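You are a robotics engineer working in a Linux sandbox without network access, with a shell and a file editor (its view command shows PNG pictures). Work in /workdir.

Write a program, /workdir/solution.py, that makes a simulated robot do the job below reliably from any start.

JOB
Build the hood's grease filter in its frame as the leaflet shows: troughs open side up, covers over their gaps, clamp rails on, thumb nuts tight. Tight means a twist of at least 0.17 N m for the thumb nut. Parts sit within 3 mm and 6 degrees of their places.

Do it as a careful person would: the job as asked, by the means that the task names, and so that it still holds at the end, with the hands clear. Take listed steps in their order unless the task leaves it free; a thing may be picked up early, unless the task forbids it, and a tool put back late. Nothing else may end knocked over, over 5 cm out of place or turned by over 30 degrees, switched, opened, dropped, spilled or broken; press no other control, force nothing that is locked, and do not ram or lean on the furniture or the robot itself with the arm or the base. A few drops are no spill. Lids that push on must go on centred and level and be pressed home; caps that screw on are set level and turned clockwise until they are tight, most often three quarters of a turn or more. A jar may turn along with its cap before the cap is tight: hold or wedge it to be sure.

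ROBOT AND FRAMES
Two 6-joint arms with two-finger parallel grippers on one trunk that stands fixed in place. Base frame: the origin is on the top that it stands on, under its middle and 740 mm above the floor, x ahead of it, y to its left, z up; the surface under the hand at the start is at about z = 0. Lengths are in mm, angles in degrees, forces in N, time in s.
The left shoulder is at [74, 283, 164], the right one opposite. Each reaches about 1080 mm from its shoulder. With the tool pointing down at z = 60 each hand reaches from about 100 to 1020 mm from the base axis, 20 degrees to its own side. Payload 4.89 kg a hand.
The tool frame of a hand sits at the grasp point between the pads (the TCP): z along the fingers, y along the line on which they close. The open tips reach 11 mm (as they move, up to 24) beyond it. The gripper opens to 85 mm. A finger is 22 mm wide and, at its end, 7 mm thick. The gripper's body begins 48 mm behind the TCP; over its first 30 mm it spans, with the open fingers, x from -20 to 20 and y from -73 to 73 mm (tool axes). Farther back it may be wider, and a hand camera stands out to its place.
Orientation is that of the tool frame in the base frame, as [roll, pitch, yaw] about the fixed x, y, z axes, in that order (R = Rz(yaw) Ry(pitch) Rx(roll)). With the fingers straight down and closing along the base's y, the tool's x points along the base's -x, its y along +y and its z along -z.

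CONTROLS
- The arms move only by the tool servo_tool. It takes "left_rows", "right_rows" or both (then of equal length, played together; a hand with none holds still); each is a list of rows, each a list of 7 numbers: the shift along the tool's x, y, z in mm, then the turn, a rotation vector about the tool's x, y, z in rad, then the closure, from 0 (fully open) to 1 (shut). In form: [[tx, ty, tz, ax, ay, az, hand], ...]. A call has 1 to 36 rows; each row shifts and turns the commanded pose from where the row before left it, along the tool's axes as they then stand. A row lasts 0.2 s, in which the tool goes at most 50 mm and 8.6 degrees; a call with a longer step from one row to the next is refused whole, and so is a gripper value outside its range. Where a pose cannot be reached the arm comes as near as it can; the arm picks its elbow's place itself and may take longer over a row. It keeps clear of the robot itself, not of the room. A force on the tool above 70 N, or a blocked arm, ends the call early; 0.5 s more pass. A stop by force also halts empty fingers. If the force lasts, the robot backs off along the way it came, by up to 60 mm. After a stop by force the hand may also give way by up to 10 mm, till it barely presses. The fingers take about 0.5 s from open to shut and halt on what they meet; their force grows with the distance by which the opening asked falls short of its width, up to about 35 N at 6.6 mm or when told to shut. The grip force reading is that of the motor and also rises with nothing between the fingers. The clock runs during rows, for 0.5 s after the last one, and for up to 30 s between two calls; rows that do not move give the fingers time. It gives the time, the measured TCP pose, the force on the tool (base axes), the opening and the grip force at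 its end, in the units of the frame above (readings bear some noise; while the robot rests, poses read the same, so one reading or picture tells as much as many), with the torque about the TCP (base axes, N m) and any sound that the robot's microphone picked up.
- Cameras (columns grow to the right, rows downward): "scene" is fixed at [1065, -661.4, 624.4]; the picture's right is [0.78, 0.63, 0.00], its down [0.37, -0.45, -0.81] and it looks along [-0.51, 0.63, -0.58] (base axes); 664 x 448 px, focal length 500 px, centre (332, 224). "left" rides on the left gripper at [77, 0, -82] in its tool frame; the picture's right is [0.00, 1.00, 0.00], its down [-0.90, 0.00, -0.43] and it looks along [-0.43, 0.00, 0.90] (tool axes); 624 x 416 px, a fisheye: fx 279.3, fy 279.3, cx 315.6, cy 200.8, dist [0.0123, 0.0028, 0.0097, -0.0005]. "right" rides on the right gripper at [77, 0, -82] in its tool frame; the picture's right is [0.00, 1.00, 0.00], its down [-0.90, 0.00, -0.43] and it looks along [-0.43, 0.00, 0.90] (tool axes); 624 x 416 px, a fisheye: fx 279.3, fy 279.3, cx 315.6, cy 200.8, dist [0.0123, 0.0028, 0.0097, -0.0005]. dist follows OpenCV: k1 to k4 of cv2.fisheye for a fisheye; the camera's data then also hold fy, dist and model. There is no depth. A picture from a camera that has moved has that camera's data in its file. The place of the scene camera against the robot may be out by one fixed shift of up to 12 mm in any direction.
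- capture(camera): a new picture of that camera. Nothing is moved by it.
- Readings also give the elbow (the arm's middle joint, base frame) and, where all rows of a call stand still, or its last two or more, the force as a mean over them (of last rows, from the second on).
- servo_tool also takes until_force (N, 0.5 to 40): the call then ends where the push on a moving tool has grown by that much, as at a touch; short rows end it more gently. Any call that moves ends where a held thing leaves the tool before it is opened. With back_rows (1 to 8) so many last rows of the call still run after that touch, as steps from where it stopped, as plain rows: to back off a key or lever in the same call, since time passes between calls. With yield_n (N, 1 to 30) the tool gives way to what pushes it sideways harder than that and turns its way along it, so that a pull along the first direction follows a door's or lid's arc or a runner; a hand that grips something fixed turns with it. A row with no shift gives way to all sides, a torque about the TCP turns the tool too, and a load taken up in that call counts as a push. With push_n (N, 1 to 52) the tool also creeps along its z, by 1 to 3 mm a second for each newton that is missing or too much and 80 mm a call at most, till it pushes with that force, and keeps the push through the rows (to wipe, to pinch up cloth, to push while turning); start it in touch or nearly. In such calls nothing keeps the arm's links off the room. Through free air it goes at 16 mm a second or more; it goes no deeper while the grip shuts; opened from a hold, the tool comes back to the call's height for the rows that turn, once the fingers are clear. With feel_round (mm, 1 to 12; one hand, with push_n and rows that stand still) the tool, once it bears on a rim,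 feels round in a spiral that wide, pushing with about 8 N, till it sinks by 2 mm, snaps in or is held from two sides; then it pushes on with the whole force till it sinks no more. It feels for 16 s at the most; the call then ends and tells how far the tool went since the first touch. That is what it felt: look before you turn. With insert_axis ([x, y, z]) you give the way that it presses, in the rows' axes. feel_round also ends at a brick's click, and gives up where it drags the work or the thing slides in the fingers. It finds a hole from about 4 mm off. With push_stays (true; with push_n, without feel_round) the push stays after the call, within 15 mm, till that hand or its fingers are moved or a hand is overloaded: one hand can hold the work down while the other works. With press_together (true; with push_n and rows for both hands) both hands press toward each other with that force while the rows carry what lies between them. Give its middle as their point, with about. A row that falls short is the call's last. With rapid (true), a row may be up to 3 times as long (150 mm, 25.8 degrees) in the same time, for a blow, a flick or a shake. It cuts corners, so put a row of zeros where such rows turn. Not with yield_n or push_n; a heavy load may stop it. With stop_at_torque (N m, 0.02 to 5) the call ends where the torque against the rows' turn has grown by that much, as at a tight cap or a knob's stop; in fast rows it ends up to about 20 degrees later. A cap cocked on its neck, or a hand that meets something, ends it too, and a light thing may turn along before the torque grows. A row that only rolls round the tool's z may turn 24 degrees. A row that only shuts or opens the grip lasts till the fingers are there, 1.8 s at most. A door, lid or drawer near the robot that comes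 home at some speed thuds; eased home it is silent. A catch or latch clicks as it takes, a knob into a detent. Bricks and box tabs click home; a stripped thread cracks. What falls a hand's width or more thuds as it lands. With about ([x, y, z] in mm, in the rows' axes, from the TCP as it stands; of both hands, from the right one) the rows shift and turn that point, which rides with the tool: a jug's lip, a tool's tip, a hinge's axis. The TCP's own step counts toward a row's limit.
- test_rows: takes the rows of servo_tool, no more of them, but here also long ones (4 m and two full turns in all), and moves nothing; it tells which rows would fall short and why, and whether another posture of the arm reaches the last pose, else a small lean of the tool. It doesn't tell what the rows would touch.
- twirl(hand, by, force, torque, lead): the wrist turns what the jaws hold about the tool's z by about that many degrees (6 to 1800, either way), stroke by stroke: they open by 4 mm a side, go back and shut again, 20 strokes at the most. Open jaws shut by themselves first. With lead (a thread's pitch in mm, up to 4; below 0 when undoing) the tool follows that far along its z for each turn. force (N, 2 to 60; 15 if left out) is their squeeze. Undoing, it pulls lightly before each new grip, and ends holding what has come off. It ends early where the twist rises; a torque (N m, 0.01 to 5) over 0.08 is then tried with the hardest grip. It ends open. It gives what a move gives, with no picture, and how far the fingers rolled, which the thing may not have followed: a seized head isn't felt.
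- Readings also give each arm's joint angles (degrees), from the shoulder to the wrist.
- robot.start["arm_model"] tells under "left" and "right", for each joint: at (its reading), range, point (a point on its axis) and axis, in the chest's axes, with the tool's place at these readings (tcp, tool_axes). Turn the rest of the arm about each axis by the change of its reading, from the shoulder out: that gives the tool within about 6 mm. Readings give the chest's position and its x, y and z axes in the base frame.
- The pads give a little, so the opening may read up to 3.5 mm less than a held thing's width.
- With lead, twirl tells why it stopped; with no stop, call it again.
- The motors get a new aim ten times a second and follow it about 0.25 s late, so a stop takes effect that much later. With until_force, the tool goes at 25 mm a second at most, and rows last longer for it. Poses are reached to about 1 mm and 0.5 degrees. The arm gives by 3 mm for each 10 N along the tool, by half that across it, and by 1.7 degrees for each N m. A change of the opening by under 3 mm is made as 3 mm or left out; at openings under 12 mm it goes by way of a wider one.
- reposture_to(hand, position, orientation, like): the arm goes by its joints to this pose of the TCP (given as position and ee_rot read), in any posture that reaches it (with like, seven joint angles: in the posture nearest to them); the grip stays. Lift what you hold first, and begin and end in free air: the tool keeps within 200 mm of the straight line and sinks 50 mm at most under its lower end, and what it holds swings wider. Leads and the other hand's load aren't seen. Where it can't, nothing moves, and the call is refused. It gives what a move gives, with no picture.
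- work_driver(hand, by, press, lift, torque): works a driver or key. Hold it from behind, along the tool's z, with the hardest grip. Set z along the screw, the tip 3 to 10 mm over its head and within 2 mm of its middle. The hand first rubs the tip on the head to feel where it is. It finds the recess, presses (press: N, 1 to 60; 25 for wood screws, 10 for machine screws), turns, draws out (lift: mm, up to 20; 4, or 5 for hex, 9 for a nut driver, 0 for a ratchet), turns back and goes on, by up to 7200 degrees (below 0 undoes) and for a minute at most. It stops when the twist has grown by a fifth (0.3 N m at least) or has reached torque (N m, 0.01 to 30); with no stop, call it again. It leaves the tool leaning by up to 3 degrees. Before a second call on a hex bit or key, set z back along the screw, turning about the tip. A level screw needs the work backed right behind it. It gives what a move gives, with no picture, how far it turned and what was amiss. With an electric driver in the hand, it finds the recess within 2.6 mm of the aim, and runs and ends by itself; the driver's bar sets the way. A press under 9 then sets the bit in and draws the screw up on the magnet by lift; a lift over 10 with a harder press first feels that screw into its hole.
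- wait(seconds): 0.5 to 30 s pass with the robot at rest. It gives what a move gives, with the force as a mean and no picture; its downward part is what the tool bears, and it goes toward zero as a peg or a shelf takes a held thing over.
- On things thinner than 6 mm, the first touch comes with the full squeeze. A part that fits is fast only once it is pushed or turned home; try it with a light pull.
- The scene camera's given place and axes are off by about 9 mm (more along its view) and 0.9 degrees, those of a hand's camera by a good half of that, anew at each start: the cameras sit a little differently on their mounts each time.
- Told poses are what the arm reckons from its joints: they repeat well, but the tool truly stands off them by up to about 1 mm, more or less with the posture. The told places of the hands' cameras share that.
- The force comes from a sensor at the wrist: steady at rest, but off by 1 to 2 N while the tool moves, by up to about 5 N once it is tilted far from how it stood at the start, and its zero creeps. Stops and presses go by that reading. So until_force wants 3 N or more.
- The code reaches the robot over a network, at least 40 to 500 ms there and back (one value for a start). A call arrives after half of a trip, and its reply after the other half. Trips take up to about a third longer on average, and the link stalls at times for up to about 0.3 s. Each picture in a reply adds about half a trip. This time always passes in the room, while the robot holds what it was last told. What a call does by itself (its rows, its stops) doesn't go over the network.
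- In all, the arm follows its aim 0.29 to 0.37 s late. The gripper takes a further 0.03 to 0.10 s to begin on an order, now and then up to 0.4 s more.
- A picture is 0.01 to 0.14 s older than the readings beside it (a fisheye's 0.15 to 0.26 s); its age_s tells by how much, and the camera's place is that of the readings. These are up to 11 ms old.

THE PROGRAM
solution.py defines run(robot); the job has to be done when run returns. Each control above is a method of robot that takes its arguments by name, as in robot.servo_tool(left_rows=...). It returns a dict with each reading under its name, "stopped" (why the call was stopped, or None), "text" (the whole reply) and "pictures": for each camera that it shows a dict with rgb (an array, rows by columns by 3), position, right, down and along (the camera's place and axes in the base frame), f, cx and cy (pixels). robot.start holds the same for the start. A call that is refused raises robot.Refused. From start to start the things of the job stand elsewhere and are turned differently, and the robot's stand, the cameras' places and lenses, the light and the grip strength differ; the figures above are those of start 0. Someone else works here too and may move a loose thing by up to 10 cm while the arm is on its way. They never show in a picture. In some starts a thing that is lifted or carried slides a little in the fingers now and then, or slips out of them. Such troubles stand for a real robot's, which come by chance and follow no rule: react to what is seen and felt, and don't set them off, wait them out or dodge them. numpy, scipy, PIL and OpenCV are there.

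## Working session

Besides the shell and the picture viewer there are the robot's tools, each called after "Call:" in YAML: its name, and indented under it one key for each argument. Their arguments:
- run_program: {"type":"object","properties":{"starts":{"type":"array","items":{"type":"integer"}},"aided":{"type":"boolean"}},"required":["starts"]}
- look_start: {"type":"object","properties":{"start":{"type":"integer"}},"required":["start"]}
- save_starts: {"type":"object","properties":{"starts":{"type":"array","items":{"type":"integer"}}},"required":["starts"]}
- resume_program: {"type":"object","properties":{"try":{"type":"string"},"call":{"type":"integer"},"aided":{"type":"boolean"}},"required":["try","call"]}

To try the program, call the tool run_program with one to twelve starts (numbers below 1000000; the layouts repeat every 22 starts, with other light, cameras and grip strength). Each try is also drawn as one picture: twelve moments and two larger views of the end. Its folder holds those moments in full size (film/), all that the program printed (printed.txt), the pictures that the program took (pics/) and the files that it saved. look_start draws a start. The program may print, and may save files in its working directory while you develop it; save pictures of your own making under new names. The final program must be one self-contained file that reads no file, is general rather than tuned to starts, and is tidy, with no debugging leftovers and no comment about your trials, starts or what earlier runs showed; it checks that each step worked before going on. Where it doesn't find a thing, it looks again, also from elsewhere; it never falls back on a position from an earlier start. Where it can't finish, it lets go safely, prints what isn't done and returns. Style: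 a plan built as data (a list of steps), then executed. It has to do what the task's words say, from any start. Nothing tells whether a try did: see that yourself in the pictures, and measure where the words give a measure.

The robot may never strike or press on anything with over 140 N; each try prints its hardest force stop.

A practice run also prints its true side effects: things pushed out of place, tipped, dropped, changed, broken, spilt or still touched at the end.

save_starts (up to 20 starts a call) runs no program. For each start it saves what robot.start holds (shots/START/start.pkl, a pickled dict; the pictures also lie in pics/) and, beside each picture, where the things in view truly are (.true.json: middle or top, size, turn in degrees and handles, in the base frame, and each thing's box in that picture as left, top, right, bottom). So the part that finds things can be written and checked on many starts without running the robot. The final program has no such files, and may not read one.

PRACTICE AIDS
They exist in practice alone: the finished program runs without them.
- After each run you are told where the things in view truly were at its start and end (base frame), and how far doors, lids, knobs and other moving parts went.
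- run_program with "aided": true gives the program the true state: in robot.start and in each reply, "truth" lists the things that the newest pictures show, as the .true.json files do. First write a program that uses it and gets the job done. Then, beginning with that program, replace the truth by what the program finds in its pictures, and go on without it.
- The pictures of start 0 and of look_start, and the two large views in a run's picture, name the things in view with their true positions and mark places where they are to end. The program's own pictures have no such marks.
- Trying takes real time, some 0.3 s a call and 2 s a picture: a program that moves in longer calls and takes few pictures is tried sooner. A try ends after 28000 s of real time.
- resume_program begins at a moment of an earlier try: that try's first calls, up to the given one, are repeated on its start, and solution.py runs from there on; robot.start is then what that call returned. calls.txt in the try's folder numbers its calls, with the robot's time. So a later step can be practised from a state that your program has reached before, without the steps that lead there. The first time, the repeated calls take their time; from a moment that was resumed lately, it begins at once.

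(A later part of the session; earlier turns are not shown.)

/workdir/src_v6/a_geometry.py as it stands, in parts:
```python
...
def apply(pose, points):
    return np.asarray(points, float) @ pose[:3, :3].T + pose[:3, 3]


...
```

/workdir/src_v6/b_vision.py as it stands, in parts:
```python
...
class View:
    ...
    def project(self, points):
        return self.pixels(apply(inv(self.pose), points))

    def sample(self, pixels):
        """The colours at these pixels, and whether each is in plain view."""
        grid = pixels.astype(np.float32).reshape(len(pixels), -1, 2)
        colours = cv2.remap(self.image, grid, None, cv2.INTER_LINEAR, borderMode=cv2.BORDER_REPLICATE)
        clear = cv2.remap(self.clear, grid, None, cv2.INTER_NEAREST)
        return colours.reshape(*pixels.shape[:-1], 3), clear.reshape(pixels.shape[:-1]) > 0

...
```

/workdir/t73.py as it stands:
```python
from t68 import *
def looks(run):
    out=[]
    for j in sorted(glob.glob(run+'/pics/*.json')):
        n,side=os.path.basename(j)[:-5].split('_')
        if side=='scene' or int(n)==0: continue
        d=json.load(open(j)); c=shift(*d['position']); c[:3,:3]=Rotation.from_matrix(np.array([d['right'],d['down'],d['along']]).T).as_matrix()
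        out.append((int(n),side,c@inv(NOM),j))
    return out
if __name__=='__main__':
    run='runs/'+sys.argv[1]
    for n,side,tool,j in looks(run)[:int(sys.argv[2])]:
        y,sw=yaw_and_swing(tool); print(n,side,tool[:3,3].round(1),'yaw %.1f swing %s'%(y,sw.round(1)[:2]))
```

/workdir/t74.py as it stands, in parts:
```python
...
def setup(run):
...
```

View /workdir/view/a.png

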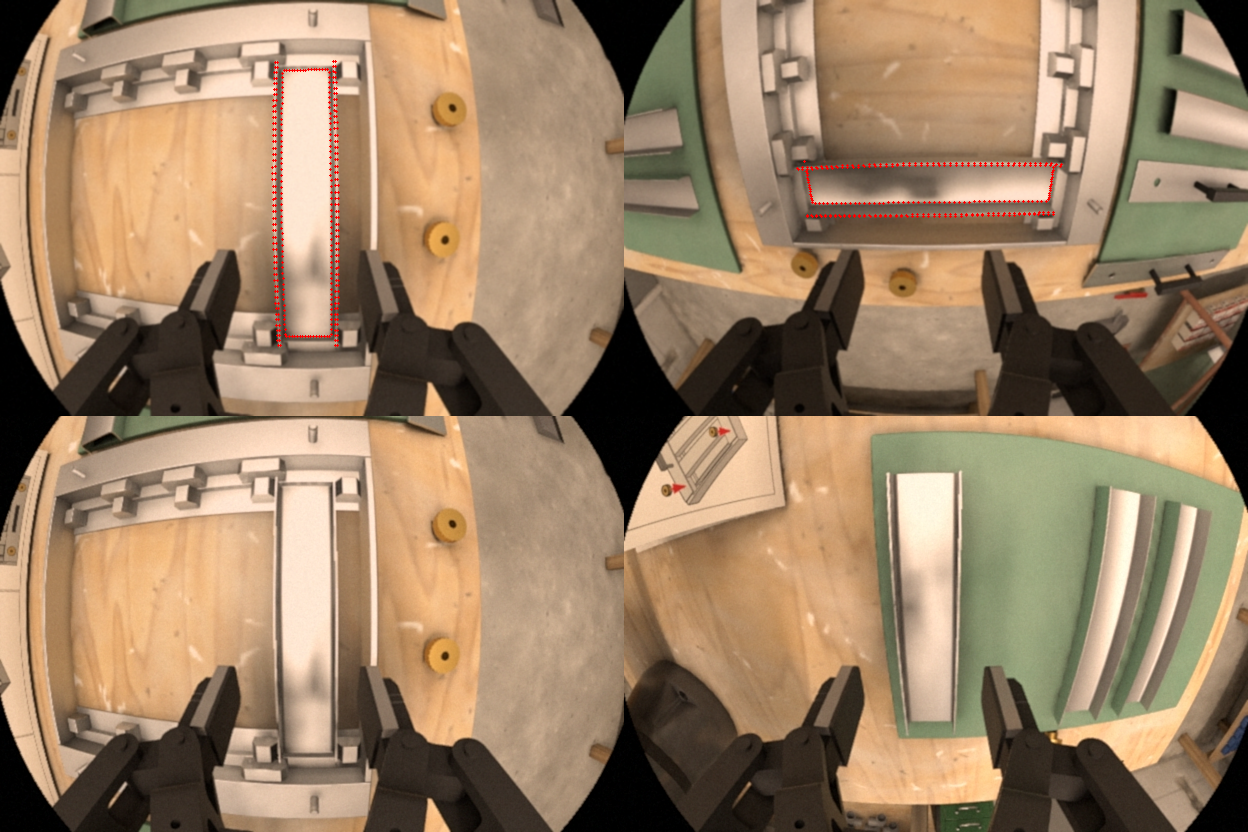

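```bash
cd /workdir && nproc; cat > t75.py <<'E'
from t74 import *
from multiprocessing import Pool
def one(run):
    try:
        V,F,M=setup(run)
    except Exception as e: return run,None
    Ls=looks(run); out={}
    pts=np.array([[x,y,32] for x in (-134,-128,-116,116,128,134) for y in np.r_[-80:81:10]])
    for side in ('left','right'):
        cs=[]
        for l in [l for l in Ls if l[1]==side][:3]:
            v=V(l[0],85); c,cl=v.sample(v.project(apply(F,pts))); cs.append(c[cl])
        out[side]=cs
    return run,(F,M,out)
if __name__=='__main__':
    cv2.setNumThreads(1)
    runs=sorted(glob.glob('runs/01[57]_*')+glob.glob('runs/02[178]_*'))
    R_=dict(Pool(4).map(one,runs)); pickle.dump(R_,open('setups.pkl','wb'))
    for run,x in R_.items():
        if x is None: print(run,'--'); continue
        t=run[5:]
        for side,cs in x[2].items():
            c=np.vstack(cs); ok=c.max(1)<245; l=np.log(c[ok]+8)
            t+=' | %s n%3d lum %3.0f rg %5.2f rb %5.2f'%(side[0],ok.sum(),np.median(c.mean(1)),np.median(l[:,0]-l[:,1]),np.median(l[:,0]-l[:,2]))
            t+=' ('+' '.join('%.2f'%np.median(np.log((c[:,0]+8)/(c[:,2]+8))) for c in cs)+')'
        print(t)
E
time OMP_NUM_THREADS=1 python3 t75.py
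```

```text
2
015_start1100 | l n 86 lum 254 rg  0.00 rb  0.03 (0.02 0.00 0.00) | r n100 lum 254 rg  0.01 rb  0.03 (0.03 0.02 0.00)
015_start1103 | l n168 lum 229 rg  0.04 rb  0.08 (0.03 0.08 0.04) | r n250 lum 188 rg  0.05 rb  0.12 (0.12 0.12 0.10)
015_start1105 | l n 97 lum 250 rg -0.01 rb -0.02 (-0.02 -0.01 -0.00) | r n126 lum 248 rg  0.01 rb  0.02 (0.00 0.02 0.01)
015_start1106 | l n 50 lum 245 rg -0.11 rb -0.15 (-0.03 -0.12 -0.07) | r n232 lum 219 rg -0.05 rb -0.05 (-0.05 -0.05 -0.03)
015_start1109 | l n 33 lum 255 rg -0.02 rb -0.03 (-0.01 -0.00 0.00) | r n 74 lum 255 rg  0.01 rb  0.01 (0.01 0.01 0.00)
015_start1110 | l n 87 lum 253 rg  0.02 rb  0.06 (0.00 0.04 0.00) | r n142 lum 248 rg  0.01 rb  0.06 (0.05 0.02 0.00)
015_start1111 | l n115 lum 240 rg  0.05 rb  0.08 (0.07 0.06 0.05) | r n 92 lum 252 rg  0.03 rb  0.06 (0.05 0.06 0.00)
015_start1112 | l n120 lum 246 rg  0.02 rb  0.03 (0.03 0.03 0.01) | r n296 lum 226 rg -0.04 rb -0.05 (-0.05 -0.05 -0.05)
015_start1114 | l n 90 lum 247 rg  0.01 rb -0.00 (0.03 0.03 0.03) | r n 40 lum 254 rg -0.02 rb -0.05 (-0.00 -0.02 -0.00)
015_start1116 | l n174 lum 238 rg  0.02 rb  0.06 (0.04 0.06 0.01) | r n276 lum 175 rg  0.04 rb  0.09 (0.08 0.09 0.09)
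runs/015_start1118 --
015_start1119 | l n 76 lum 247 rg -0.02 rb -0.01 (0.00 0.01 0.01) | r n124 lum 247 rg -0.03 rb -0.02 (-0.01 -0.02 0.01)
017_start1101 | l n103 lum 253 rg  0.02 rb  0.05 (0.01 0.02 0.00) | r n177 lum 231 rg -0.01 rb  0.02 (0.02 0.02 -0.03)
017_start1102 | l n147 lum 238 rg -0.03 rb -0.04 (-0.04 -0.04 -0.04) | r n181 lum 237 rg  0.01 rb  0.03 (0.03 0.02 0.02)
017_start1104 | l n111 lum 243 rg -0.06 rb -0.13 (-0.10 -0.12 -0.02) | r n116 lum 247 rg -0.07 rb -0.12 (-0.11 -0.12 -0.01)
017_start1107 | l n296 lum 227 rg -0.00 rb -0.01 (-0.03 -0.01 -0.01) | r n  6 lum 255 rg -0.03 rb -0.09 (-0.00 -0.00 -0.00)
017_start1108 | l n 45 lum 254 rg  0.02 rb  0.01 (-0.00 -0.00 0.00) | r n 47 lum 254 rg  0.02 rb  0.03 (0.01 0.00 -0.00)
017_start1113 | l n 65 lum 255 rg -0.03 rb -0.05 (-0.04 -0.00 -0.00) | r n104 lum 249 rg -0.02 rb -0.06 (-0.06 -0.05 -0.02)
017_start1115 | l n 55 lum 250 rg  0.07 rb  0.13 (0.07 0.03 0.06) | r n105 lum 248 rg -0.03 rb -0.04 (-0.03 -0.05 -0.01)
017_start1117 | l n 48 lum 250 rg  0.02 rb  0.06 (0.03 0.01 0.01) | r n 98 lum 251 rg -0.01 rb  0.01 (-0.01 0.00 -0.00)
017_start1120 | l n123 lum 241 rg  0.04 rb  0.05 (0.05 0.04 0.05) | r n255 lum 221 rg -0.03 rb -0.06 (-0.06 -0.06 -0.06)
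017_start1121 | l n 68 lum 253 rg -0.02 rb -0.05 (-0.02 -0.02 -0.02) | r n119 lum 245 rg  0.00 rb -0.01 (-0.00 -0.01 0.01)
017_start1125 | l n153 lum 240 rg  0.01 rb  0.03 (0.00 0.03 0.00) | r n256 lum 198 rg -0.02 rb  0.00 (0.01 -0.00 -0.00)
runs/017_start1141 --
021_start2201 | l n293 lum 234 rg  0.02 rb  0.01 (0.01 0.02 0.01) | r n 84 lum 254 rg -0.03 rb -0.07 (-0.05 -0.06 -0.01)
021_start2202 | l n 97 lum 248 rg  0.04 rb  0.09 (0.04 0.09 0.03) | r n225 lum 227 rg  0.01 rb -0.00 (-0.00 -0.00 -0.00)
021_start2204 | l n153 lum 243 rg -0.00 rb -0.00 (0.01 -0.00 -0.00) | r n267 lum 213 rg  0.01 rb -0.00 (-0.00 -0.01 0.00)
runs/021_start2207 --
021_start2209 | l n201 lum 235 rg -0.02 rb -0.01 (-0.01 -0.01 -0.00) | r n112 lum 250 rg -0.01 rb  0.02 (0.01 0.02 0.00)
021_start2211 | l n212 lum 230 rg  0.01 rb -0.01 (-0.01 -0.01 -0.01) | r n128 lum 249 rg  0.01 rb  0.04 (0.03 0.02 0.03)
021_start2213 | l n147 lum 243 rg  0.01 rb  0.01 (0.00 0.01 0.01) | r n288 lum 191 rg  0.00 rb  0.03 (0.06 0.07 0.03)
021_start2214 | l n 56 lum 255 rg  0.00 rb  0.00 (0.00 -0.00 -0.00) | r n 98 lum 254 rg  0.02 rb  0.02 (0.01 0.01 -0.00)
021_start2216 | l n182 lum 222 rg  0.03 rb  0.04 (0.02 0.03 0.04) | r n219 lum 215 rg  0.04 rb  0.08 (0.08 0.08 0.08)
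021_start2217 | l n294 lum 241 rg  0.01 rb  0.01 (0.02 0.01 0.00) | r n221 lum 231 rg  0.01 rb  0.01 (0.02 0.03 0.01)
runs/021_start2220 --
021_start2221 | l n 51 lum 254 rg  0.01 rb  0.02 (0.00 0.00 0.00) | r n114 lum 254 rg -0.02 rb -0.02 (-0.01 -0.03 -0.00)
027_start3300 | l n149 lum 237 rg -0.05 rb -0.08 (-0.08 -0.07 -0.04) | r n 92 lum 254 rg -0.01 rb  0.01 (0.00 0.00 0.00)
027_start3303 | l n167 lum 230 rg -0.08 rb -0.10 (-0.06 -0.10 -0.07) | r n224 lum 213 rg -0.04 rb -0.05 (-0.05 -0.05 -0.05)
027_start3305 | l n142 lum 244 rg  0.02 rb  0.07 (0.05 0.04 0.00) | r n273 lum 215 rg  0.03 rb  0.09 (0.10 0.11 0.06)
027_start3306 | l n178 lum 238 rg -0.01 rb -0.03 (-0.03 -0.03 -0.01) | r n255 lum 204 rg  0.00 rb  0.04 (0.04 0.03 0.03)
027_start3307 | l n171 lum 236 rg -0.01 rb -0.00 (-0.01 0.01 0.02) | r n118 lum 252 rg -0.01 rb -0.03 (-0.03 -0.01 -0.00)
runs/027_start3308 --
027_start3310 | l n 53 lum 252 rg -0.01 rb  0.01 (-0.01 -0.02 0.00) | r n218 lum 233 rg  0.01 rb  0.04 (0.03 0.04 0.03)
027_start3312 | l n172 lum 234 rg  0.02 rb  0.04 (0.03 0.03 0.03) | r n141 lum 246 rg -0.03 rb -0.04 (-0.04 -0.02 -0.00)
027_start3315 | l n115 lum 249 rg  0.04 rb  0.05 (0.04 0.00 0.00) | r n 24 lum 255 rg  0.03 rb  0.06 (0.00 0.00 -0.00)
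027_start3316 | l n149 lum 243 rg  0.00 rb  0.04 (0.01 0.00 -0.02) | r n223 lum 217 rg -0.01 rb  0.02 (0.02 0.01 -0.01)
027_start3318 | l n 93 lum 253 rg  0.02 rb  0.06 (0.00 0.00 0.01) | r n299 lum 205 rg  0.01 rb  0.06 (0.07 0.08 0.02)
runs/027_start3319 --
028_start4401 | l n164 lum 240 rg -0.02 rb -0.01 (-0.01 -0.01 -0.00) | r n265 lum 216 rg -0.00 rb -0.01 (-0.01 -0.01 -0.01)
028_start4402 | l n 69 lum 254 rg  0.02 rb  0.04 (0.02 0.03 -0.00) | r n161 lum 237 rg -0.01 rb -0.01 (-0.01 -0.01 -0.01)
runs/028_start4404 --
028_start4405 | l n107 lum 250 rg -0.02 rb -0.06 (-0.04 -0.00 -0.00) | r n 82 lum 254 rg -0.00 rb -0.05 (-0.04 -0.00 -0.00)
028_start4408 | l n 45 lum 254 rg -0.03 rb -0.05 (-0.00 -0.01 -0.00) | r n204 lum 233 rg -0.02 rb -0.03 (-0.03 -0.03 -0.02)
028_start4409 | l n 18 lum 255 rg -0.00 rb  0.02 (0.00 0.00 -0.00) | r n 49 lum 232 rg  0.14 rb  0.27 (0.20 0.27 0.16)
028_start4411 | l n130 lum 247 rg  0.01 rb  0.01 (0.01 0.01 0.00) | r n131 lum 242 rg  0.03 rb  0.04 (0.04 0.04 0.02)
028_start4413 | l n297 lum 218 rg  0.03 rb  0.04 (0.05 0.04 0.04) | r n280 lum 231 rg -0.00 rb  0.03 (0.01 0.02 0.03)
028_start4414 | l n 97 lum 249 rg  0.00 rb  0.02 (0.02 0.04 0.02) | r n104 lum 254 rg -0.02 rb -0.04 (-0.02 -0.03 -0.00)
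028_start4417 | l n269 lum 226 rg  0.01 rb  0.01 (0.03 0.01 0.01) | r n 91 lum 252 rg -0.04 rb -0.02 (-0.02 -0.02 -0.02)
028_start4420 | l n162 lum 236 rg  0.02 rb  0.03 (0.03 0.02 0.03) | r n 54 lum 255 rg -0.03 rb -0.05 (-0.00 -0.02 -0.00)
028_start4421 | l n 48 lum 250 rg -0.00 rb -0.03 (0.00 -0.00 0.01) | r n 94 lum 254 rg -0.02 rb -0.07 (-0.03 -0.07 -0.00)
real	2m6.371s
user	4m0.117s
sys	0m3.731s
```

```bash
cd /workdir; ls; wc -l src/*.py solution.py; md5sum solution.py; ls runs | tail -30
```

```text
Dframe.pkl
M.pkl
__pycache__
ba.py
ba2.py
base.py
cam.py
chk.py
dev.py
drops.pkl
dump.py
e1.py
e2.py
e3.py
e4.py
e5.py
e6.py
e7.py
e8.py
e9.py
ed.py
ex1.py
ex2.py
ex3.py
ex4.py
ex5.py
ex6.py
exA.py
fit0.py
fitframe.py
fitparts.py
geo.py
kin.py
lay.py
lg.sh
lgd.sh
mk.sh
mkfinal.sh
mont.py
mounts.pkl
o1.txt
o2.txt
pics
poses.pkl
runs
setups.pkl
shots
solution.py
src
src_v1
src_v2
src_v3
src_v4
src_v5
src_v6
start0
t.py
t1.py
t10.py
t11.py
t12.py
t13.py
t14.py
t15.py
t16.py
t17.py
t18.py
t19.py
t2.py
t20.py
t21.py
t22.py
t23.py
t24.py
t25.py
t26.py
t27.py
t28.py
t29.py
t3.py
t30.py
t31.py
t32.py
t33.py
t34.py
t35.py
t36.py
t37.py
t38.py
t39.py
t4.py
t40.py
t41.py
t42.py
t43.py
t44.py
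t45.py
t46.py
t47.py
t48.py
t49.py
t5.py
t50.py
t51.py
t52.py
t53.py
t54.py
t55.py
t56.py
t6.py
t60.py
t61.py
t62.py
t63.py
t64.py
t65.py
t66.py
t67.py
t68.py
t69.py
t7.py
t70.py
t71.py
t72.py
t73.py
t74.py
t75.py
t8.py
t9.py
view
x_catch.py
x_curve.py
x_drop.py
x_leaf.py
x_map.py
x_res.py
x_wall.py
   267 src/a_geometry.py
   451 src/b_vision.py
   243 src/c_arm.py
   692 src/d_job.py
  1636 solution.py
  3289 total
4d1eeefa04a8c30d249c093b5f22950a  solution.py
021_start2221
022_start2207
023_start2207
024_start2207
025_start2207
026_start2207
027_start3300
027_start3303
027_start3305
027_start3306
027_start3307
027_start3308
027_start3310
027_start3312
027_start3315
027_start3316
027_start3318
027_start3319
028_start4401
028_start4402
028_start4404
028_start4405
028_start4408
028_start4409
028_start4411
028_start4413
028_start4414
028_start4417
028_start4420
028_start4421
```

```bash
cd /workdir; cat src/a_geometry.py src/b_vision.py
```

```text
"""Builds the hood's grease filter: four troughs, three covers, two clamp rails, four thumb nuts.

Things are found by fitting edge models to the hand cameras' pictures.
Poses are 4 x 4 matrices in the base frame; lengths are in mm and angles in degrees.
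"""
import copy
from dataclasses import dataclass, replace
from functools import cached_property

import cv2
import numpy as np
from numpy.linalg import inv, norm
from scipy.optimize import least_squares
from scipy.spatial import ConvexHull
from scipy.spatial.transform import Rotation


# ---------------------------------------------------------------- poses

def shift(x=0.0, y=0.0, z=0.0):
    pose = np.eye(4)
    pose[:3, 3] = x, y, z
    return pose


def turn(x=0.0, y=0.0, z=0.0):
    """The rotation with this rotation vector."""
    pose = np.eye(4)
    pose[:3, :3] = cv2.Rodrigues(np.radians([x, y, z], dtype=float))[0]
    return pose


def nudge(six):
    return shift(*six[:3]) @ turn(*six[3:6])


def apply(pose, points):
    return np.asarray(points, float) @ pose[:3, :3].T + pose[:3, 3]


def rotation_vector(pose):
    return Rotation.from_matrix(pose[:3, :3]).as_rotvec(degrees=True)


def heading(vector):
    return np.degrees(np.arctan2(vector[1], vector[0]))


def tilt(pose):
    return np.degrees(np.arccos(np.clip(pose[2, 2], -1, 1)))


def levelled(pose):
    return shift(*pose[:3, 3]) @ turn(z=heading(pose[:3, 0]))


def gap(a, b):
    return norm(a[:3, 3] - b[:3, 3])


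def wrapped(angle):
    return (angle + 180) % 360 - 180


DOWN = turn(y=180)


def tool_at(position, yaw=0.0, swing=(0.0, 0.0, 0.0)):
    """A tool pose that points down but for its swing; at yaw 0 the camera is on the robot's side."""
    return shift(*position) @ turn(*swing) @ turn(z=yaw) @ DOWN


def yaw_and_swing(tool):
    axis = np.cross([0, 0, -1], tool[:3, 2])
    swing = axis * (180 - tilt(tool)) / (norm(axis) + 1e-9)
    return heading((turn(*-swing) @ tool @ DOWN)[:3, 0]), swing


# ---------------------------------------------------------------- models of the things

def prism(profile, x0, x1):
    return np.array([[x, y, z] for x in (x0, x1) for y, z in profile], float)


def box(x0, x1, y0, y1, z0, z1):
    return prism([(y0, z0), (y1, z0), (y1, z1), (y0, z1)], x0, x1)


def ring(x, y, radius, z, count):
    """Points on a level circle, and its tangents there."""
    angle = np.arange(count) * 2 * np.pi / count
    out = np.c_[np.cos(angle), np.sin(angle), np.zeros(count)]
    return out * radius + [x, y, z], np.cross([0, 0, 1], out)


def halfway(corners):
    """The corners of a solid and the points halfway between any two of them."""
    return (corners[:, None] + corners[None]).reshape(-1, 3) / 2


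def line(a, b, spacing):
    """Points along a straight edge, and its tangents there."""
    a, b = np.asarray(a, float), np.asarray(b, float)
    count = max(1, round(norm(b - a) / spacing))
    return a + np.outer((np.arange(count) + 0.5) / count, b - a), np.tile((b - a) / norm(b - a), (count, 1))


def rectangle(half_x, half_y, z, end_z=None):
    end_z = z if end_z is None else end_z
    return ([((-half_x, s * half_y), (half_x, s * half_y), z) for s in (1, -1)]
            + [((s * half_x, -half_y), (s * half_x, half_y), end_z) for s in (1, -1)])


class Shape:
    """A union of prisms and upright rods (x, y, radius, bottom, top), with holes (x, y, radius, height).

    outline holds the sides by which it is searched from above, and steel some points of bare steel;
    faint picks the edges that hardly show, and blur is the doubt in per cent about how wide it looks.
    """

    def __init__(self, name, prisms=(), rods=(), holes=(), outline=(), steel=(), faint=None, blur=0.01, spacing=4.0):
        self.name, self.rods, self.outline = name, rods, outline
        self.steel, self.blur = steel, blur
        solids = list(prisms) + [np.vstack([ring(x, y, r, z, 12)[0] for z in ends]) for x, y, r, *ends in rods]
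        self.corners = np.vstack(solids)
        self.middle = (self.corners.min(0) + self.corners.max(0)) / 2
        self.solids = [np.unique(ConvexHull(solid).equations.round(5), axis=0) for solid in solids]
        edges = []
        for corners in prisms:
            n = len(corners) // 2
            for i in range(n):
                j = (i + 1) % n
                edges += [line(corners[i], corners[j], spacing / 2), line(corners[n + i], corners[n + j], spacing / 2),
                          line(corners[i], corners[n + i], spacing)]
        edges = [self._creases(*edge) for edge in edges]
        edges += [ring(x, y, r, z, max(12, round(3 * r))) for x, y, r, *ends in rods for z in ends]
        edges += [ring(x, y, r, z, 16) for x, y, r, z in holes]
        self.points, self.tangents = (np.vstack(part) for part in zip(*edges))
        if faint:
            keep = ~faint(*self.points.T, self.tangents[:, 0] != 0)
            self.points, self.tangents = self.points[keep], self.tangents[keep]

    def _creases(self, points, tangents):
        """Drops the points of an edge that lie inside the union or on one of its flat faces."""
        a = np.cross(tangents[0], [0, 0, 1] if abs(tangents[0, 2]) < 0.9 else [1, 0, 0])
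        a /= norm(a)
        b = np.cross(tangents[0], a)
        inside = sum(self.distance(points + 0.4 * (a * np.cos(t) + b * np.sin(t))) < 0
                     for t in np.radians(np.arange(22.5, 360, 45)))
        keep = (inside != 4) & (inside != 8)
        return points[keep], tangents[keep]

    def holding(self, shape, pose):
        """This shape with another lying in it, which hides some of its edges; a rail shows its own instead."""
        loaded = copy.copy(self)
        loaded.solids = self.solids + [faces @ inv(pose) for faces in shape.solids]
        if shape is RAIL:
            loaded.points = np.vstack([self.points, apply(pose, shape.points)])
            loaded.tangents = np.vstack([self.tangents, shape.tangents @ pose[:3, :3].T])
        return loaded

    def distance(self, points):
        """About how far the points are outside (below 0: inside)."""
        return np.min([(points @ faces[:, :3].T + faces[:, 3]).max(1) for faces in self.solids], axis=0)

    def hides(self, points, eye):
        hidden = np.zeros(len(points), bool)
        for faces in self.solids:
            start = points @ faces[:, :3].T + faces[:, 3] + 0.15
            rate = (faces[:, :3] @ eye + faces[:, 3] + 0.15) - start
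            with np.errstate(divide="ignore", invalid="ignore"):
                cross = -start / rate
            hidden |= np.where(rate < 0, cross, 0).max(1).clip(0) < np.where(rate >= 0, cross, 1).min(1).clip(None, 1)
        return hidden

    def edges(self, eye):
        """Points and tangents of the edges, with the flanks of the rods as the eye sees them."""
        edges = [(self.points, self.tangents)]
        for x, y, radius, bottom, top in self.rods:
            away = np.hypot(eye[0] - x, eye[1] - y)
            if away > 2 * radius:
                for side in (1, -1):
                    angle = np.arctan2(eye[1] - y, eye[0] - x) + side * np.arccos(radius / away)
                    at = x + radius * np.cos(angle), y + radius * np.sin(angle)
                    edges.append(line((*at, bottom), (*at, top), 2.0))
        return (np.vstack(part) for part in zip(*edges))


def frame_prisms():
    def wedge(y, half, top_half, bottom, knee, top):
        return [(y - half, bottom), (y + half, bottom), (y + half, knee),
                (y + top_half, top), (y - top_half, top), (y - half, knee)]

    half = [box(109.3, 140.7, -133.6, 133.6, 0, 32), box(-109.3, 109.3, 129.4, 133.6, 0, 32),
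            box(80.4, 99.5, -129.4, 129.4, 0, 3), box(99.5, 109.3, -129.4, 129.4, 0, 10)]
    half += [prism(wedge(y, 9, 5, 3, 12, 19.7), 86.2, 99.5) for y in (-120, -60, 0, 60, 120)]
    half += [prism(wedge(y, 16, 12.7, 10, 25, 29), 99.5, 109.3) for y in (-60, 0, 60)]
    return half + [corners * [-1, -1, 1] for corners in half]


def patch(half_x, ys, z):
    return np.array([[x, y, z] for x in np.linspace(-half_x, half_x, 15) for y in ys])


BOARD = 8.0  # the height of the boards that the parts lie on
STUDS = [(x, y) for x in (121, -121) for y in (95, -95)]
FRAME = Shape("frame", frame_prisms(), rods=[(x, y, 3, 32, 48) for x, y in STUDS], spacing=6.0,
              outline=rectangle(140.7, 133, 32) + rectangle(109.3, 133, 32)[2:])
TROUGH = Shape("trough", [prism([(20.3 * s, 0), (20.3 * s, 18), (18.9 * s, 18), (17 * s, 0.8), (17 * s, 0)], -98.3, 98.3)
                          for s in (1, -1)] + [box(-98.3, 98.3, -17, 17, 0, 0.8)],
               outline=rectangle(98, 19.5, 18, 0.8), steel=patch(88, (-6, 0, 6), 0.8), blur=1.0,
               faint=lambda x, y, z, lengthwise: (z < 0.4) | (~lengthwise & (z > 1)))
COVER = Shape("cover", [prism([(-20, 0), (20, 0), (17.8, 18), (-17.8, 18)], -108.3, 108.3)],
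              outline=rectangle(108, 18.5, 18), steel=patch(100, (-12, 0, 12), 18), blur=3.0,
              faint=lambda x, y, z, lengthwise: z < 17.9)
RAIL = Shape("clamp rail", [box(-125, 125, -20, 20, 0, 2.5), box(-40, 40, -5.2, 5.2, 24.5, 34.5)],
             rods=[(x, 0, 3.5, 2.5, 24.5) for x in (33, -33)], holes=[(x, 0, 4.5, 2.5) for x in (95, -95)],
             outline=rectangle(125, 20, 2.5), steel=patch(118, (-12, 12), 2.5)[np.r_[:8, -8:0]],
             faint=lambda x, y, z, lengthwise: z < 1)
HANDLE = patch(32, (0,), 32)  # points on the black handle of a rail
NUT = Shape("thumb nut", rods=[(0, 0, 7, 0, 6), (0, 0, 12.5, 6, 15)], holes=[(0, 0, 3.8, 0), (0, 0, 3.1, 15)])
WHEEL = 10.5  # the middle of a nut's wheel above the end of its boss
STUD = Shape("stud", rods=[(0, 0, 3, 39, 47)], holes=[(0, 0, 2.1, 48)], faint=lambda x, y, z, lengthwise: z < 47.5)
LEAFLET = Shape("leaflet", [prism([(0, 0), (153, 265), (154, 264.5), (1, -0.5)], -210, 210)], spacing=12.0)


@dataclass(eq=False)
class Thing:
    shape: Shape
    pose: np.ndarray
    sure: float = 1.0

    @property
    def middle(self):
        return apply(self.pose, self.shape.middle)

    @property
    def corners(self):
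        return apply(self.pose, self.shape.corners)

    def distance(self, points):
        return self.shape.distance(apply(inv(self.pose), points))

    def hides(self, other, view):
        return self.shape.hides(apply(inv(self.pose), [other.middle]), (inv(self.pose) @ view.pose)[:3, 3])[0]


def overlap(a, b):
    """Whether the middle of either thing lies over the other, seen from above."""
    return any((abs(apply(inv(levelled(one.pose)), other.middle))[:2] < one.shape.corners.max(0)[:2] - 2).all()
               for one, other in ((a, b), (b, a)))


def fingertip(width):
    """How far the fingers reach beyond the TCP at this opening."""
    return np.interp(width, [13, 26, 43, 60, 85], [24, 23.7, 22, 18.9, 10.9])


def hand_boxes(width):
    """Boxes round the fingers and the gripper's body, in the tool frame."""
    tip, inner = fingertip(width), width / 2
    finger = [box(-11, 11, inner, inner + 7.5, tip - 42, tip), box(-8, 8, inner + 1, inner + 14, tip - 45, tip - 6),
              box(-14, 14, inner + 2, inner + 24, -70, tip - 44), box(-14, 14, inner + 10, 73, -70, tip - 62)]
    return finger + [corners * [1, -1, 1] for corners in finger] + [box(-20, 20, -73, 73, -80, -62)]


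CAMERA = box(40, 95, -22, 22, -120, -66)


# ---------------------------------------------------------------- vision

def edge_directions(image, clear):
    """The edges of an image: the direction of each as a doubled angle from the columns, with a length up to 1."""
    dx, dy = (cv2.Sobel(image, -1, *order, scale=1 / 8) for order in ((0, 1), (1, 0)))
    xx, yy, xy = (cv2.blur(np.einsum("ijk,ijk->ij", a, b), (3, 3)) for a, b in ((dx, dx), (dy, dy), (dx, dy)))
    weight = clear / (xx + yy + 40)
    return ((yy - xx) * weight).astype(np.float32), (-2 * xy * weight).astype(np.float32)


def level_grid(centre, z, half, scale):
    """The points of a level square round centre: rows along x, columns along y."""
    steps = np.arange(-half, half, scale, dtype=np.float32)
    x, y = np.meshgrid(steps + centre[0], steps + centre[1], indexing="ij")
    return np.dstack([x, y, np.full_like(x, z)])


class View:
    """A picture of a hand's fisheye camera. mount corrects the camera's told place."""

    def __init__(self, picture, mount, tool, width):
        self.image = cv2.GaussianBlur(np.asarray(picture["rgb"], np.float32), (0, 0), 0.6)
        self.focal = np.array([picture["f"], picture.get("fy", picture["f"])])
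        self.centre = np.array([picture["cx"], picture["cy"]])
        self.lens = np.r_[np.asarray(picture["dist"])[::-1], 1.0]
        axes = np.array([picture["right"], picture["down"], picture["along"]], float).T
        self.told = shift(*picture["position"])
        self.told[:3, :3] = Rotation.from_matrix(axes).as_matrix()
        self.pose = self.told @ mount
        self.clear = np.zeros(self.image.shape[:2], np.uint8)
        cv2.circle(self.clear, self.centre.astype(int).tolist(), 305, 1, -1)
        for corners in hand_boxes(width):
            self.blank(apply(tool, corners))

    @cached_property
    def directions(self):
        return edge_directions(self.image, self.clear)

    def blank(self, corners):
        """Leaves out the pixels that a convex solid covers."""
        hull = cv2.convexHull(self.project(halfway(corners)).clip(-2000, 2000).astype(np.int32))
        cv2.fillConvexPoly(self.clear, hull, 0)
        cv2.polylines(self.clear, [hull], True, 0, 5)
        vars(self).pop("directions", None)

    def pixels(self, local):
        """Where points given in the camera's own frame show."""
        off = np.hypot(local[..., 0], local[..., 1]) + 1e-9
        angle = np.arctan2(off, local[..., 2])
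        return local[..., :2] * (angle * np.polyval(self.lens, angle ** 2) / off)[..., None] * self.focal + self.centre

    def project(self, points):
        return self.pixels(apply(inv(self.pose), points))

    def sample(self, pixels):
        """The colours at these pixels, and whether each is in plain view."""
        grid = pixels.astype(np.float32).reshape(len(pixels), -1, 2)
        colours = cv2.remap(self.image, grid, None, cv2.INTER_LINEAR, borderMode=cv2.BORDER_REPLICATE)
        clear = cv2.remap(self.clear, grid, None, cv2.INTER_NEAREST)
        return colours.reshape(*pixels.shape[:-1], 3), clear.reshape(pixels.shape[:-1]) > 0

    def from_above(self, centre, z, half, scale):
        return self.sample(self.project(level_grid(centre, z, half, scale)))

    def changed(self, grid, earlier, moved):
        """Where a grid has other colours than in an earlier view, both as it lies and after the given move."""
        now, differs = self.sample(self.project(grid))
        gain, cell = np.median(self.image[::8, ::8] / (earlier.image[::8, ::8] + 1)), np.ones((3, 3))
        for points in (grid, apply(moved, grid)):
            then, clear = earlier.sample(earlier.project(points))
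            low, high = cv2.erode(then * min(gain, 1), cell), cv2.dilate(then * max(gain, 1), cell)
< truncated lines 341-425 >
...an())


def refine(shape, pose, views, spread, reaches=(6, 4, 3, 2, 1.5), others=()):
    """Fits a shape near a pose; spread is given along and about the shape's own axes."""
    pivot = shift(*shape.middle)
    before = [inv(view.pose) @ pose @ pivot for view in views]

    def locals_of(change):
        moved = nudge(change) @ np.diag([1, 1 + change[6] / 100, 1, 1]) @ shift(*-shape.middle)
        return [local @ moved for local in before]

    fit = register(shape, views, locals_of, [*spread, shape.blur], reaches, others)
    fit.pose = pose @ pivot @ nudge(fit.change) @ inv(pivot)
    return fit


def likeliest(shape, poses, views, count=1, others=()):
    """Those of some similar poses at which most of the shape's edges show."""
    poses, score = np.array(poses), 0.0
    for view in views:
        local = inv(view.pose) @ poses
        points, tangents = view.visible(shape, local[len(poses) // 2], others)
        every = max(1, len(points) // 150)
        points, tangents = points[::every], tangents[::every]
        if len(points):
            pixels, ahead = (view.pixels(p @ local[:, :3, :3].transpose(0, 2, 1) + local[:, None, :3, 3])
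                             for p in (points, points + tangents))
            doubled = 2 * np.arctan2(ahead[..., 0] - pixels[..., 0], ahead[..., 1] - pixels[..., 1])
            cos, sin = (cv2.remap(part, pixels.astype(np.float32), None, cv2.INTER_LINEAR) for part in view.directions)
            score = score + (cos * np.cos(doubled) + sin * np.sin(doubled)).sum(1)
    return poses[np.argsort(-score + np.zeros(len(poses)))[:count]]


def around(pose, xs=(0,), ys=(0,), zs=(0,), yaws=(0,)):
    """The pose shifted and turned along and about its own axes."""
    return [pose @ shift(x, y, z) @ turned for turned in (turn(z=yaw) for yaw in yaws) for z in zs for x in xs for y in ys]


def span(half, step):
    return np.arange(-half, half + step / 2, step)


def sweep(view, shape, centre, half, z, count, scale=2.0):
    """The level poses within half of centre at which the shape's outline best fits the view."""
    margin = int(max(np.hypot(*end) for *ends, _ in shape.outline for end in ends) / scale) + 2
    size = int(2 * half / scale)
    maps = {level: edge_directions(*view.from_above(centre, z + level, (size / 2 + margin) * scale, scale))
            for level in {side[2] for side in shape.outline}}
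    sides = [(line((*a, 0), (*b, 0), np.clip(np.hypot(*np.subtract(b, a)) / 12, 8, None)), level)
             for a, b, level in shape.outline]
    best, best_yaw = np.zeros((size, size), np.float32), np.zeros((size, size), np.float32)
    for yaw in np.arange(0, 180, 2.0):
        turned, scores = turn(z=yaw), []
        for (points, tangents), level in sides:
            doubled = np.radians(2 * (yaw + heading(tangents[0])))
            response = cv2.addWeighted(maps[level][0], np.cos(doubled), maps[level][1], np.sin(doubled), 0)
            cells = (apply(turned, points)[:, :2] / scale).round().astype(int) + margin
            scores.append(sum(response[i:i + size, j:j + size] for i, j in cells) / len(cells))
        score = (sum(scores) / len(scores) + np.minimum.reduce(scores)) / 2
        best_yaw[score > best] = yaw
        np.maximum(best, score, out=best)
    poses = []
    for _ in range(count):
        i, j = np.unravel_index(best.argmax(), best.shape)
        if best[i, j] < 0.25:
            break
        poses.append(shift(centre[0] + (i - size / 2) * scale, centre[1] + (j - size / 2) * scale, z)
                     @ turn(z=best_yaw[i, j]))
        cv2.circle(best, (int(j), int(i)), round(12 / scale), 0, -1)
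    return poses


def best_fit(fits):
    return max(fits, key=lambda fit: fit.lengthwise + fit.crosswise, default=Fit(np.zeros(0)))


def fullest(fits):
    return max(fits, key=lambda fit: fit.share)


def on_bench(pose):
    return shift(z=-pose[2, 3]) @ levelled(pose)


def find_frame(shape, view, centre, half, others=()):
    def fit(poses):
        return best_fit(refine(shape, pose, [view], [10, 10, 8, 1, 1, 3], others=others) for pose in poses)

    best = fit(sweep(view, shape, centre, half, 0, 5))
    if best.pose is None:
        return None
    # The seats repeat every 60 mm, so a fit may be one seat off.
    best = fit(around(best.pose, ys=(-60, 0, 60)))
    return on_bench(best.pose) if best.holds(0.5) else None


def calibrate(views, shape, frame):
    """Fits the camera's mount and the frame's place on the table to views from several sides."""
    def poses(change):
        return nudge(change[:6]), frame @ shift(*change[6:8]) @ turn(z=change[8])

    def locals_of(change):
        mount, pose = poses(change)
        return [inv(view.told @ mount) @ pose for view in views]

    corners, seen = shape.corners[:32], []
    for view in views:
        near = likeliest(shape, around(frame, span(30, 3), span(30, 3), span(18, 6)), [view], 4)
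        best = best_fit(refine(shape, pose, [view], [8, 8, 8, 1, 1, 1.5]) for pose in near)
        if not best.holds(0.5):
            return None
        seen.append(apply(inv(view.pose) @ best.pose, corners))
    spread = np.array([7, 7, 9, 0.7, 0.7, 0.7, 20, 20, 3])
    start = least_squares(lambda change: np.r_[np.ravel([apply(local, corners) for local in locals_of(change)])
                                               - np.ravel(seen), change / spread], np.zeros(9)).x
    fit = register(shape, views, lambda change: locals_of(start + change), spread / 2, (3, 2, 1.5, 1.5))
    return poses(start + fit.change) if fit.holds(0.55) else None


def find_leaflet(view):
    """The leaflet leans back behind the frame, with its face away from the robot."""
    poses = around(shift(280, 20) @ turn(z=90), span(170, 6), span(50, 5), yaws=span(12, 2))
    best = fullest(refine(LEAFLET, pose, [view], [5, 5, 0.5, 0.5, 0.5, 2], (6, 4, 3, 2))
                   for pose in likeliest(LEAFLET, poses, [view], 6))
    return on_bench(best.pose) if best.holds(0.6) else None


def grey(colours):
    red, green, blue = np.moveaxis(np.log(colours + 8), -1, 0)
    return (red - green > -0.13) & (red - blue < 0.27)


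def colours_agree(shape, pose, view):
    """Whether a bar at this pose would be steel and black where the picture is."""
    colours, clear = view.sample(view.project(apply(pose, shape.steel)))
    if not clear.any() or grey(colours[clear]).mean() < 0.8:
        return False
    handle, plate = np.median(view.sample(view.project(apply(pose, HANDLE)))[0].max(1)), np.median(colours.max(1))
    return handle < 0.7 * plate if shape is RAIL else handle > min(95, 0.6 * plate)


def tipped(pose, rolls=(-13, 13), pitches=(0,)):
    return [pose @ turn(roll, pitch) for roll in rolls for pitch in pitches]


def find_bars(shape, view, centre, half, z):
    """The troughs, covers or rails that may lie at about the height z."""
    things = []
    for pose in sweep(view, shape, centre, half, z, 16):
        fits = [refine(shape, pose, [view], [10, 5, 3, 1, 1, 3])] if colours_agree(shape, pose, view) else []
        # A rail may lie tipped on its handle, which then shows elsewhere.
        if (fits or shape is RAIL) and not best_fit(fits).holds(0.65):
            fits += [refine(shape, start, [view], [10, 5, 6, 3, 4, 3])
                     for start in tipped(pose) + tipped(pose, (0,), (-14, 14)) if colours_agree(shape, start, view)]
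        fit = best_fit(fits)
        if fit.holds(0.4) and colours_agree(shape, fit.pose, view):
            things.append(Thing(shape, fit.pose, (fit.lengthwise + fit.crosswise) / 2))
    return things


def find_fallen_bar(shape, view, centre, earlier, moved, z=38.0, scale=2.0):
    """The bar, if any, that has come to lie near centre since an earlier view from the same place.

    Among the frame's many edges it is told by the strip of steel that is new in the picture.
    """
    grid = level_grid(centre, z, 300, scale)
    colours, clear = view.sample(view.project(grid))
    new = np.where(grey(colours), view.changed(grid, earlier, moved), -1.0 * clear).astype(np.float32)
    near = 1 - norm(grid[..., :2] - centre, axis=2) / 800
    half, top = shape.corners.max(0)[:2], shape.outline[0][2]
    share, strip = 0.22, None
    for yaw in range(0, 180, 3):
        kernel = (abs(apply(turn(z=-yaw), level_grid((0, 0), 0, 132, scale)))[..., :2] < half).all(2)
        score = cv2.filter2D(new, -1, kernel / kernel.sum(), borderType=cv2.BORDER_CONSTANT)
        score = near * score * (score == cv2.dilate(score, np.ones((41, 41))))
        if score.max() > share:
            share, strip = score.max(), shift(*grid.reshape(-1, 3)[score.argmax()]) @ turn(z=yaw)
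    if strip is None:
        return None
    eye = view.pose[:3, 3]

    def merit(fit):
        points = apply(fit.pose, patch(half[0] - 4, span(15, 5), top))
        points = eye + (points - eye) * (z - eye[2]) / (points[:, 2:] - eye[2])
        cells = ((points - grid[0, 0])[:, :2] / scale).round().astype(int).clip(0, len(new) - 1)
        return (fit.lengthwise + fit.crosswise + colours_agree(shape, fit.pose, view)) / 2 + new[tuple(cells.T)].mean()

    sight, fits = strip[:3, 3] - eye, []
    for rise in span(18, 18):
        level = around(shift(*sight * rise / sight[2]) @ strip, span(52, 4), span(12, 2), yaws=span(4.5, 1.5))
        for pitch in span(12, 12):
            poses = np.array(level) @ turn(y=pitch) @ shift(z=-top)
            fits += [refine(shape, pose, [view], [6, 4, 6, 3, 4, 2]) for pose in likeliest(shape, poses, [view], 3)]
    return Thing(shape, max(fits, key=merit).pose, 0.55 + share)


def fit_bar(shape, pose, views, others=()):
    """Fits a trough, cover or rail from close by; it is taken as level unless a tilt fits clearly better.

    With more than one view it is also sought higher, lower and resting on something with one end.
    """
    def fit(starts, spread):
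        def best(poses):
            return best_fit(refine(shape, near, views, spread, others=others) for near in poses)

        first = best(near for start in starts for near in [start, *likeliest(
            shape, around(start, span(12, 3), span(6, 1.5), span(4, 4), span(3, 1.5)), views, 2, others)])
        # The long edges do not tell where it lies along itself.
        return best_fit([first, best(around(first.pose, (-12, -6, 6, 12)))])

    flats, slants = [levelled(pose)], [pose] + tipped(levelled(pose))
    if len(views) > 1:
        flats = around(flats[0], zs=span(12, 12))
        slants += [start for flat in flats for start in tipped(flat, span(16, 16), span(18, 9))]
    level, tilted = fit(flats, [5, 5, 4, 0.02, 0.02, 3]), fit(slants, [6, 5, 6, 4, 4, 3])
    return tilted if tilt(tilted.pose) > 2.5 and tilted.share > level.share + 0.08 else level


def fit_seated_bar(shape, seat, views, others=()):
    return fullest(refine(shape, pose, views, [1, 1, 1.5, 0.5, 0.3, 0.5], (3, 2, 1.5), others)
                   for pose in around(seat, ys=span(1, 1), zs=(0, 2)))


def green(colours):
    return colours[..., 1] > 1.12 * colours[..., 0] + 4


def free_board(view, centre, half=260, scale=4.0):
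    """The middle of the widest bare stretch of green board, if there is room to turn a nut over."""
    image, clear = view.from_above(centre, BOARD, half, scale)
    room = cv2.distanceTransform(np.pad(green(image) & clear, 1).astype(np.uint8), cv2.DIST_L2, 5)[1:-1, 1:-1] * scale
    spot = np.array(np.unravel_index(room.argmax(), room.shape)) * scale - half + centre[:2]
    return np.r_[spot, BOARD] if room.max() > 50 else None


def find_nuts(view, centre, half, z=12.0, scale=1.5):
    """What may be nuts at about the height z: spots of their size that are yellower than their surroundings."""
    image, clear = view.from_above(centre, z, half, scale)
    red, green, blue = np.log(image + 12).transpose(2, 0, 1)
    yellow = (green - blue + 0.5 * np.clip(green - 5.3, 0, None)) * (red - green < 0.5) * clear
    inner = cv2.GaussianBlur(yellow, (0, 0), 4 / scale)
    plain = cv2.morphologyEx(inner, cv2.MORPH_OPEN, cv2.getStructuringElement(cv2.MORPH_ELLIPSE, (27, 27)))
    score = cv2.GaussianBlur(inner - np.maximum(plain, np.percentile(inner[clear], 60) if clear.any() else 0),
                             (0, 0), 4 / scale)
    peaks = np.argwhere((score == cv2.dilate(score, np.ones((15, 15)))) & (score > 0.16))
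    return [Thing(NUT, shift(*np.asarray(centre[:2]) + peak * scale - half, z - NUT.middle[2]),
                  min(1.0, 3 * score[tuple(peak)])) for peak in peaks]


def meeting(views, points):
    """Where the sight lines from the views through the points come closest, and how far off they stay."""
    eyes = [view.pose[:3, 3] for view in views]
    across = [np.eye(3) - np.outer(point - eye, point - eye) / norm(point - eye) ** 2 for point, eye in zip(points, eyes)]
    place = np.linalg.solve(sum(across), sum(a @ eye for a, eye in zip(across, eyes)))
    return place, max(norm(a @ (place - eye)) for a, eye in zip(across, eyes))


def nut_at(wheel, lean=0.0, towards=0.0):
    """The pose of a nut from the middle of its wheel and the way its axis leans."""
    return shift(*wheel) @ turn(z=towards) @ turn(y=lean) @ shift(z=-WHEEL)


def hole_shows(pose, view):
    """How much darker than the face round it the nut's hole is, on the face turned to the camera."""
    eye = apply(inv(pose), view.pose[:3, 3])
    z, radius = (15, 8) if eye[2] > WHEEL else (0, 5.5)
    if abs(eye[2] - z) < 0.3 * norm(eye):
        return 0.3
    hole, face = (np.median(view.sample(view.project(apply(pose, ring(0, 0, r, z, 8)[0])))[0].sum(1)) for r in (1.2, radius))
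    return min(0.5, 1 - hole / face)


def fit_nut(views, wheel, others=()):
    """The pose of a nut that lies any way up near the given place."""
    def merit(fit):
        sunk = max(0, -apply(fit.pose, NUT.corners)[:, 2].min() - 1.5)
        return fit.share + 0.6 * np.mean([hole_shows(fit.pose, view) for view in views]) - 0.08 * sunk

    ways = [(0, 0), (180, 0)] + [(lean, towards) for lean, step in ((20, 90), (52, 30), (90, 20), (125, 60))
                                 for towards in range(0, 360, step)]
    offsets = np.array(around(np.eye(4), span(3, 1.5), span(3, 1.5), span(6, 2)))
    fits = [refine(NUT, likeliest(NUT, offsets @ nut_at(wheel, *way), views, 1, others)[0], views,
                   [2, 2, 2, 8, 8, 0.01], (3, 2), others) for way in ways]
    best = max((refine(NUT, fit.pose, views, [2, 2, 2, 8, 8, 0.01], (3, 2, 1.5), others)
                for fit in sorted(fits, key=merit)[-6:]), key=merit)
    return best if best.share > 0.4 and merit(best) > 0.6 else None


def fit_screwed_nut(views, seat):
    """The pose of a nut that stands on the stud of this seat, at any height on its thread."""
    near = likeliest(NUT, around(seat, span(2, 1), span(2, 1), np.arange(0, 10)), views, 3)
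    best = fullest(refine(NUT, pose, views, [1, 1, 3, 0.02, 0.02, 0.01], (3, 2, 1.5)) for pose in near)
    return best if best.share > 0.35 else None
```

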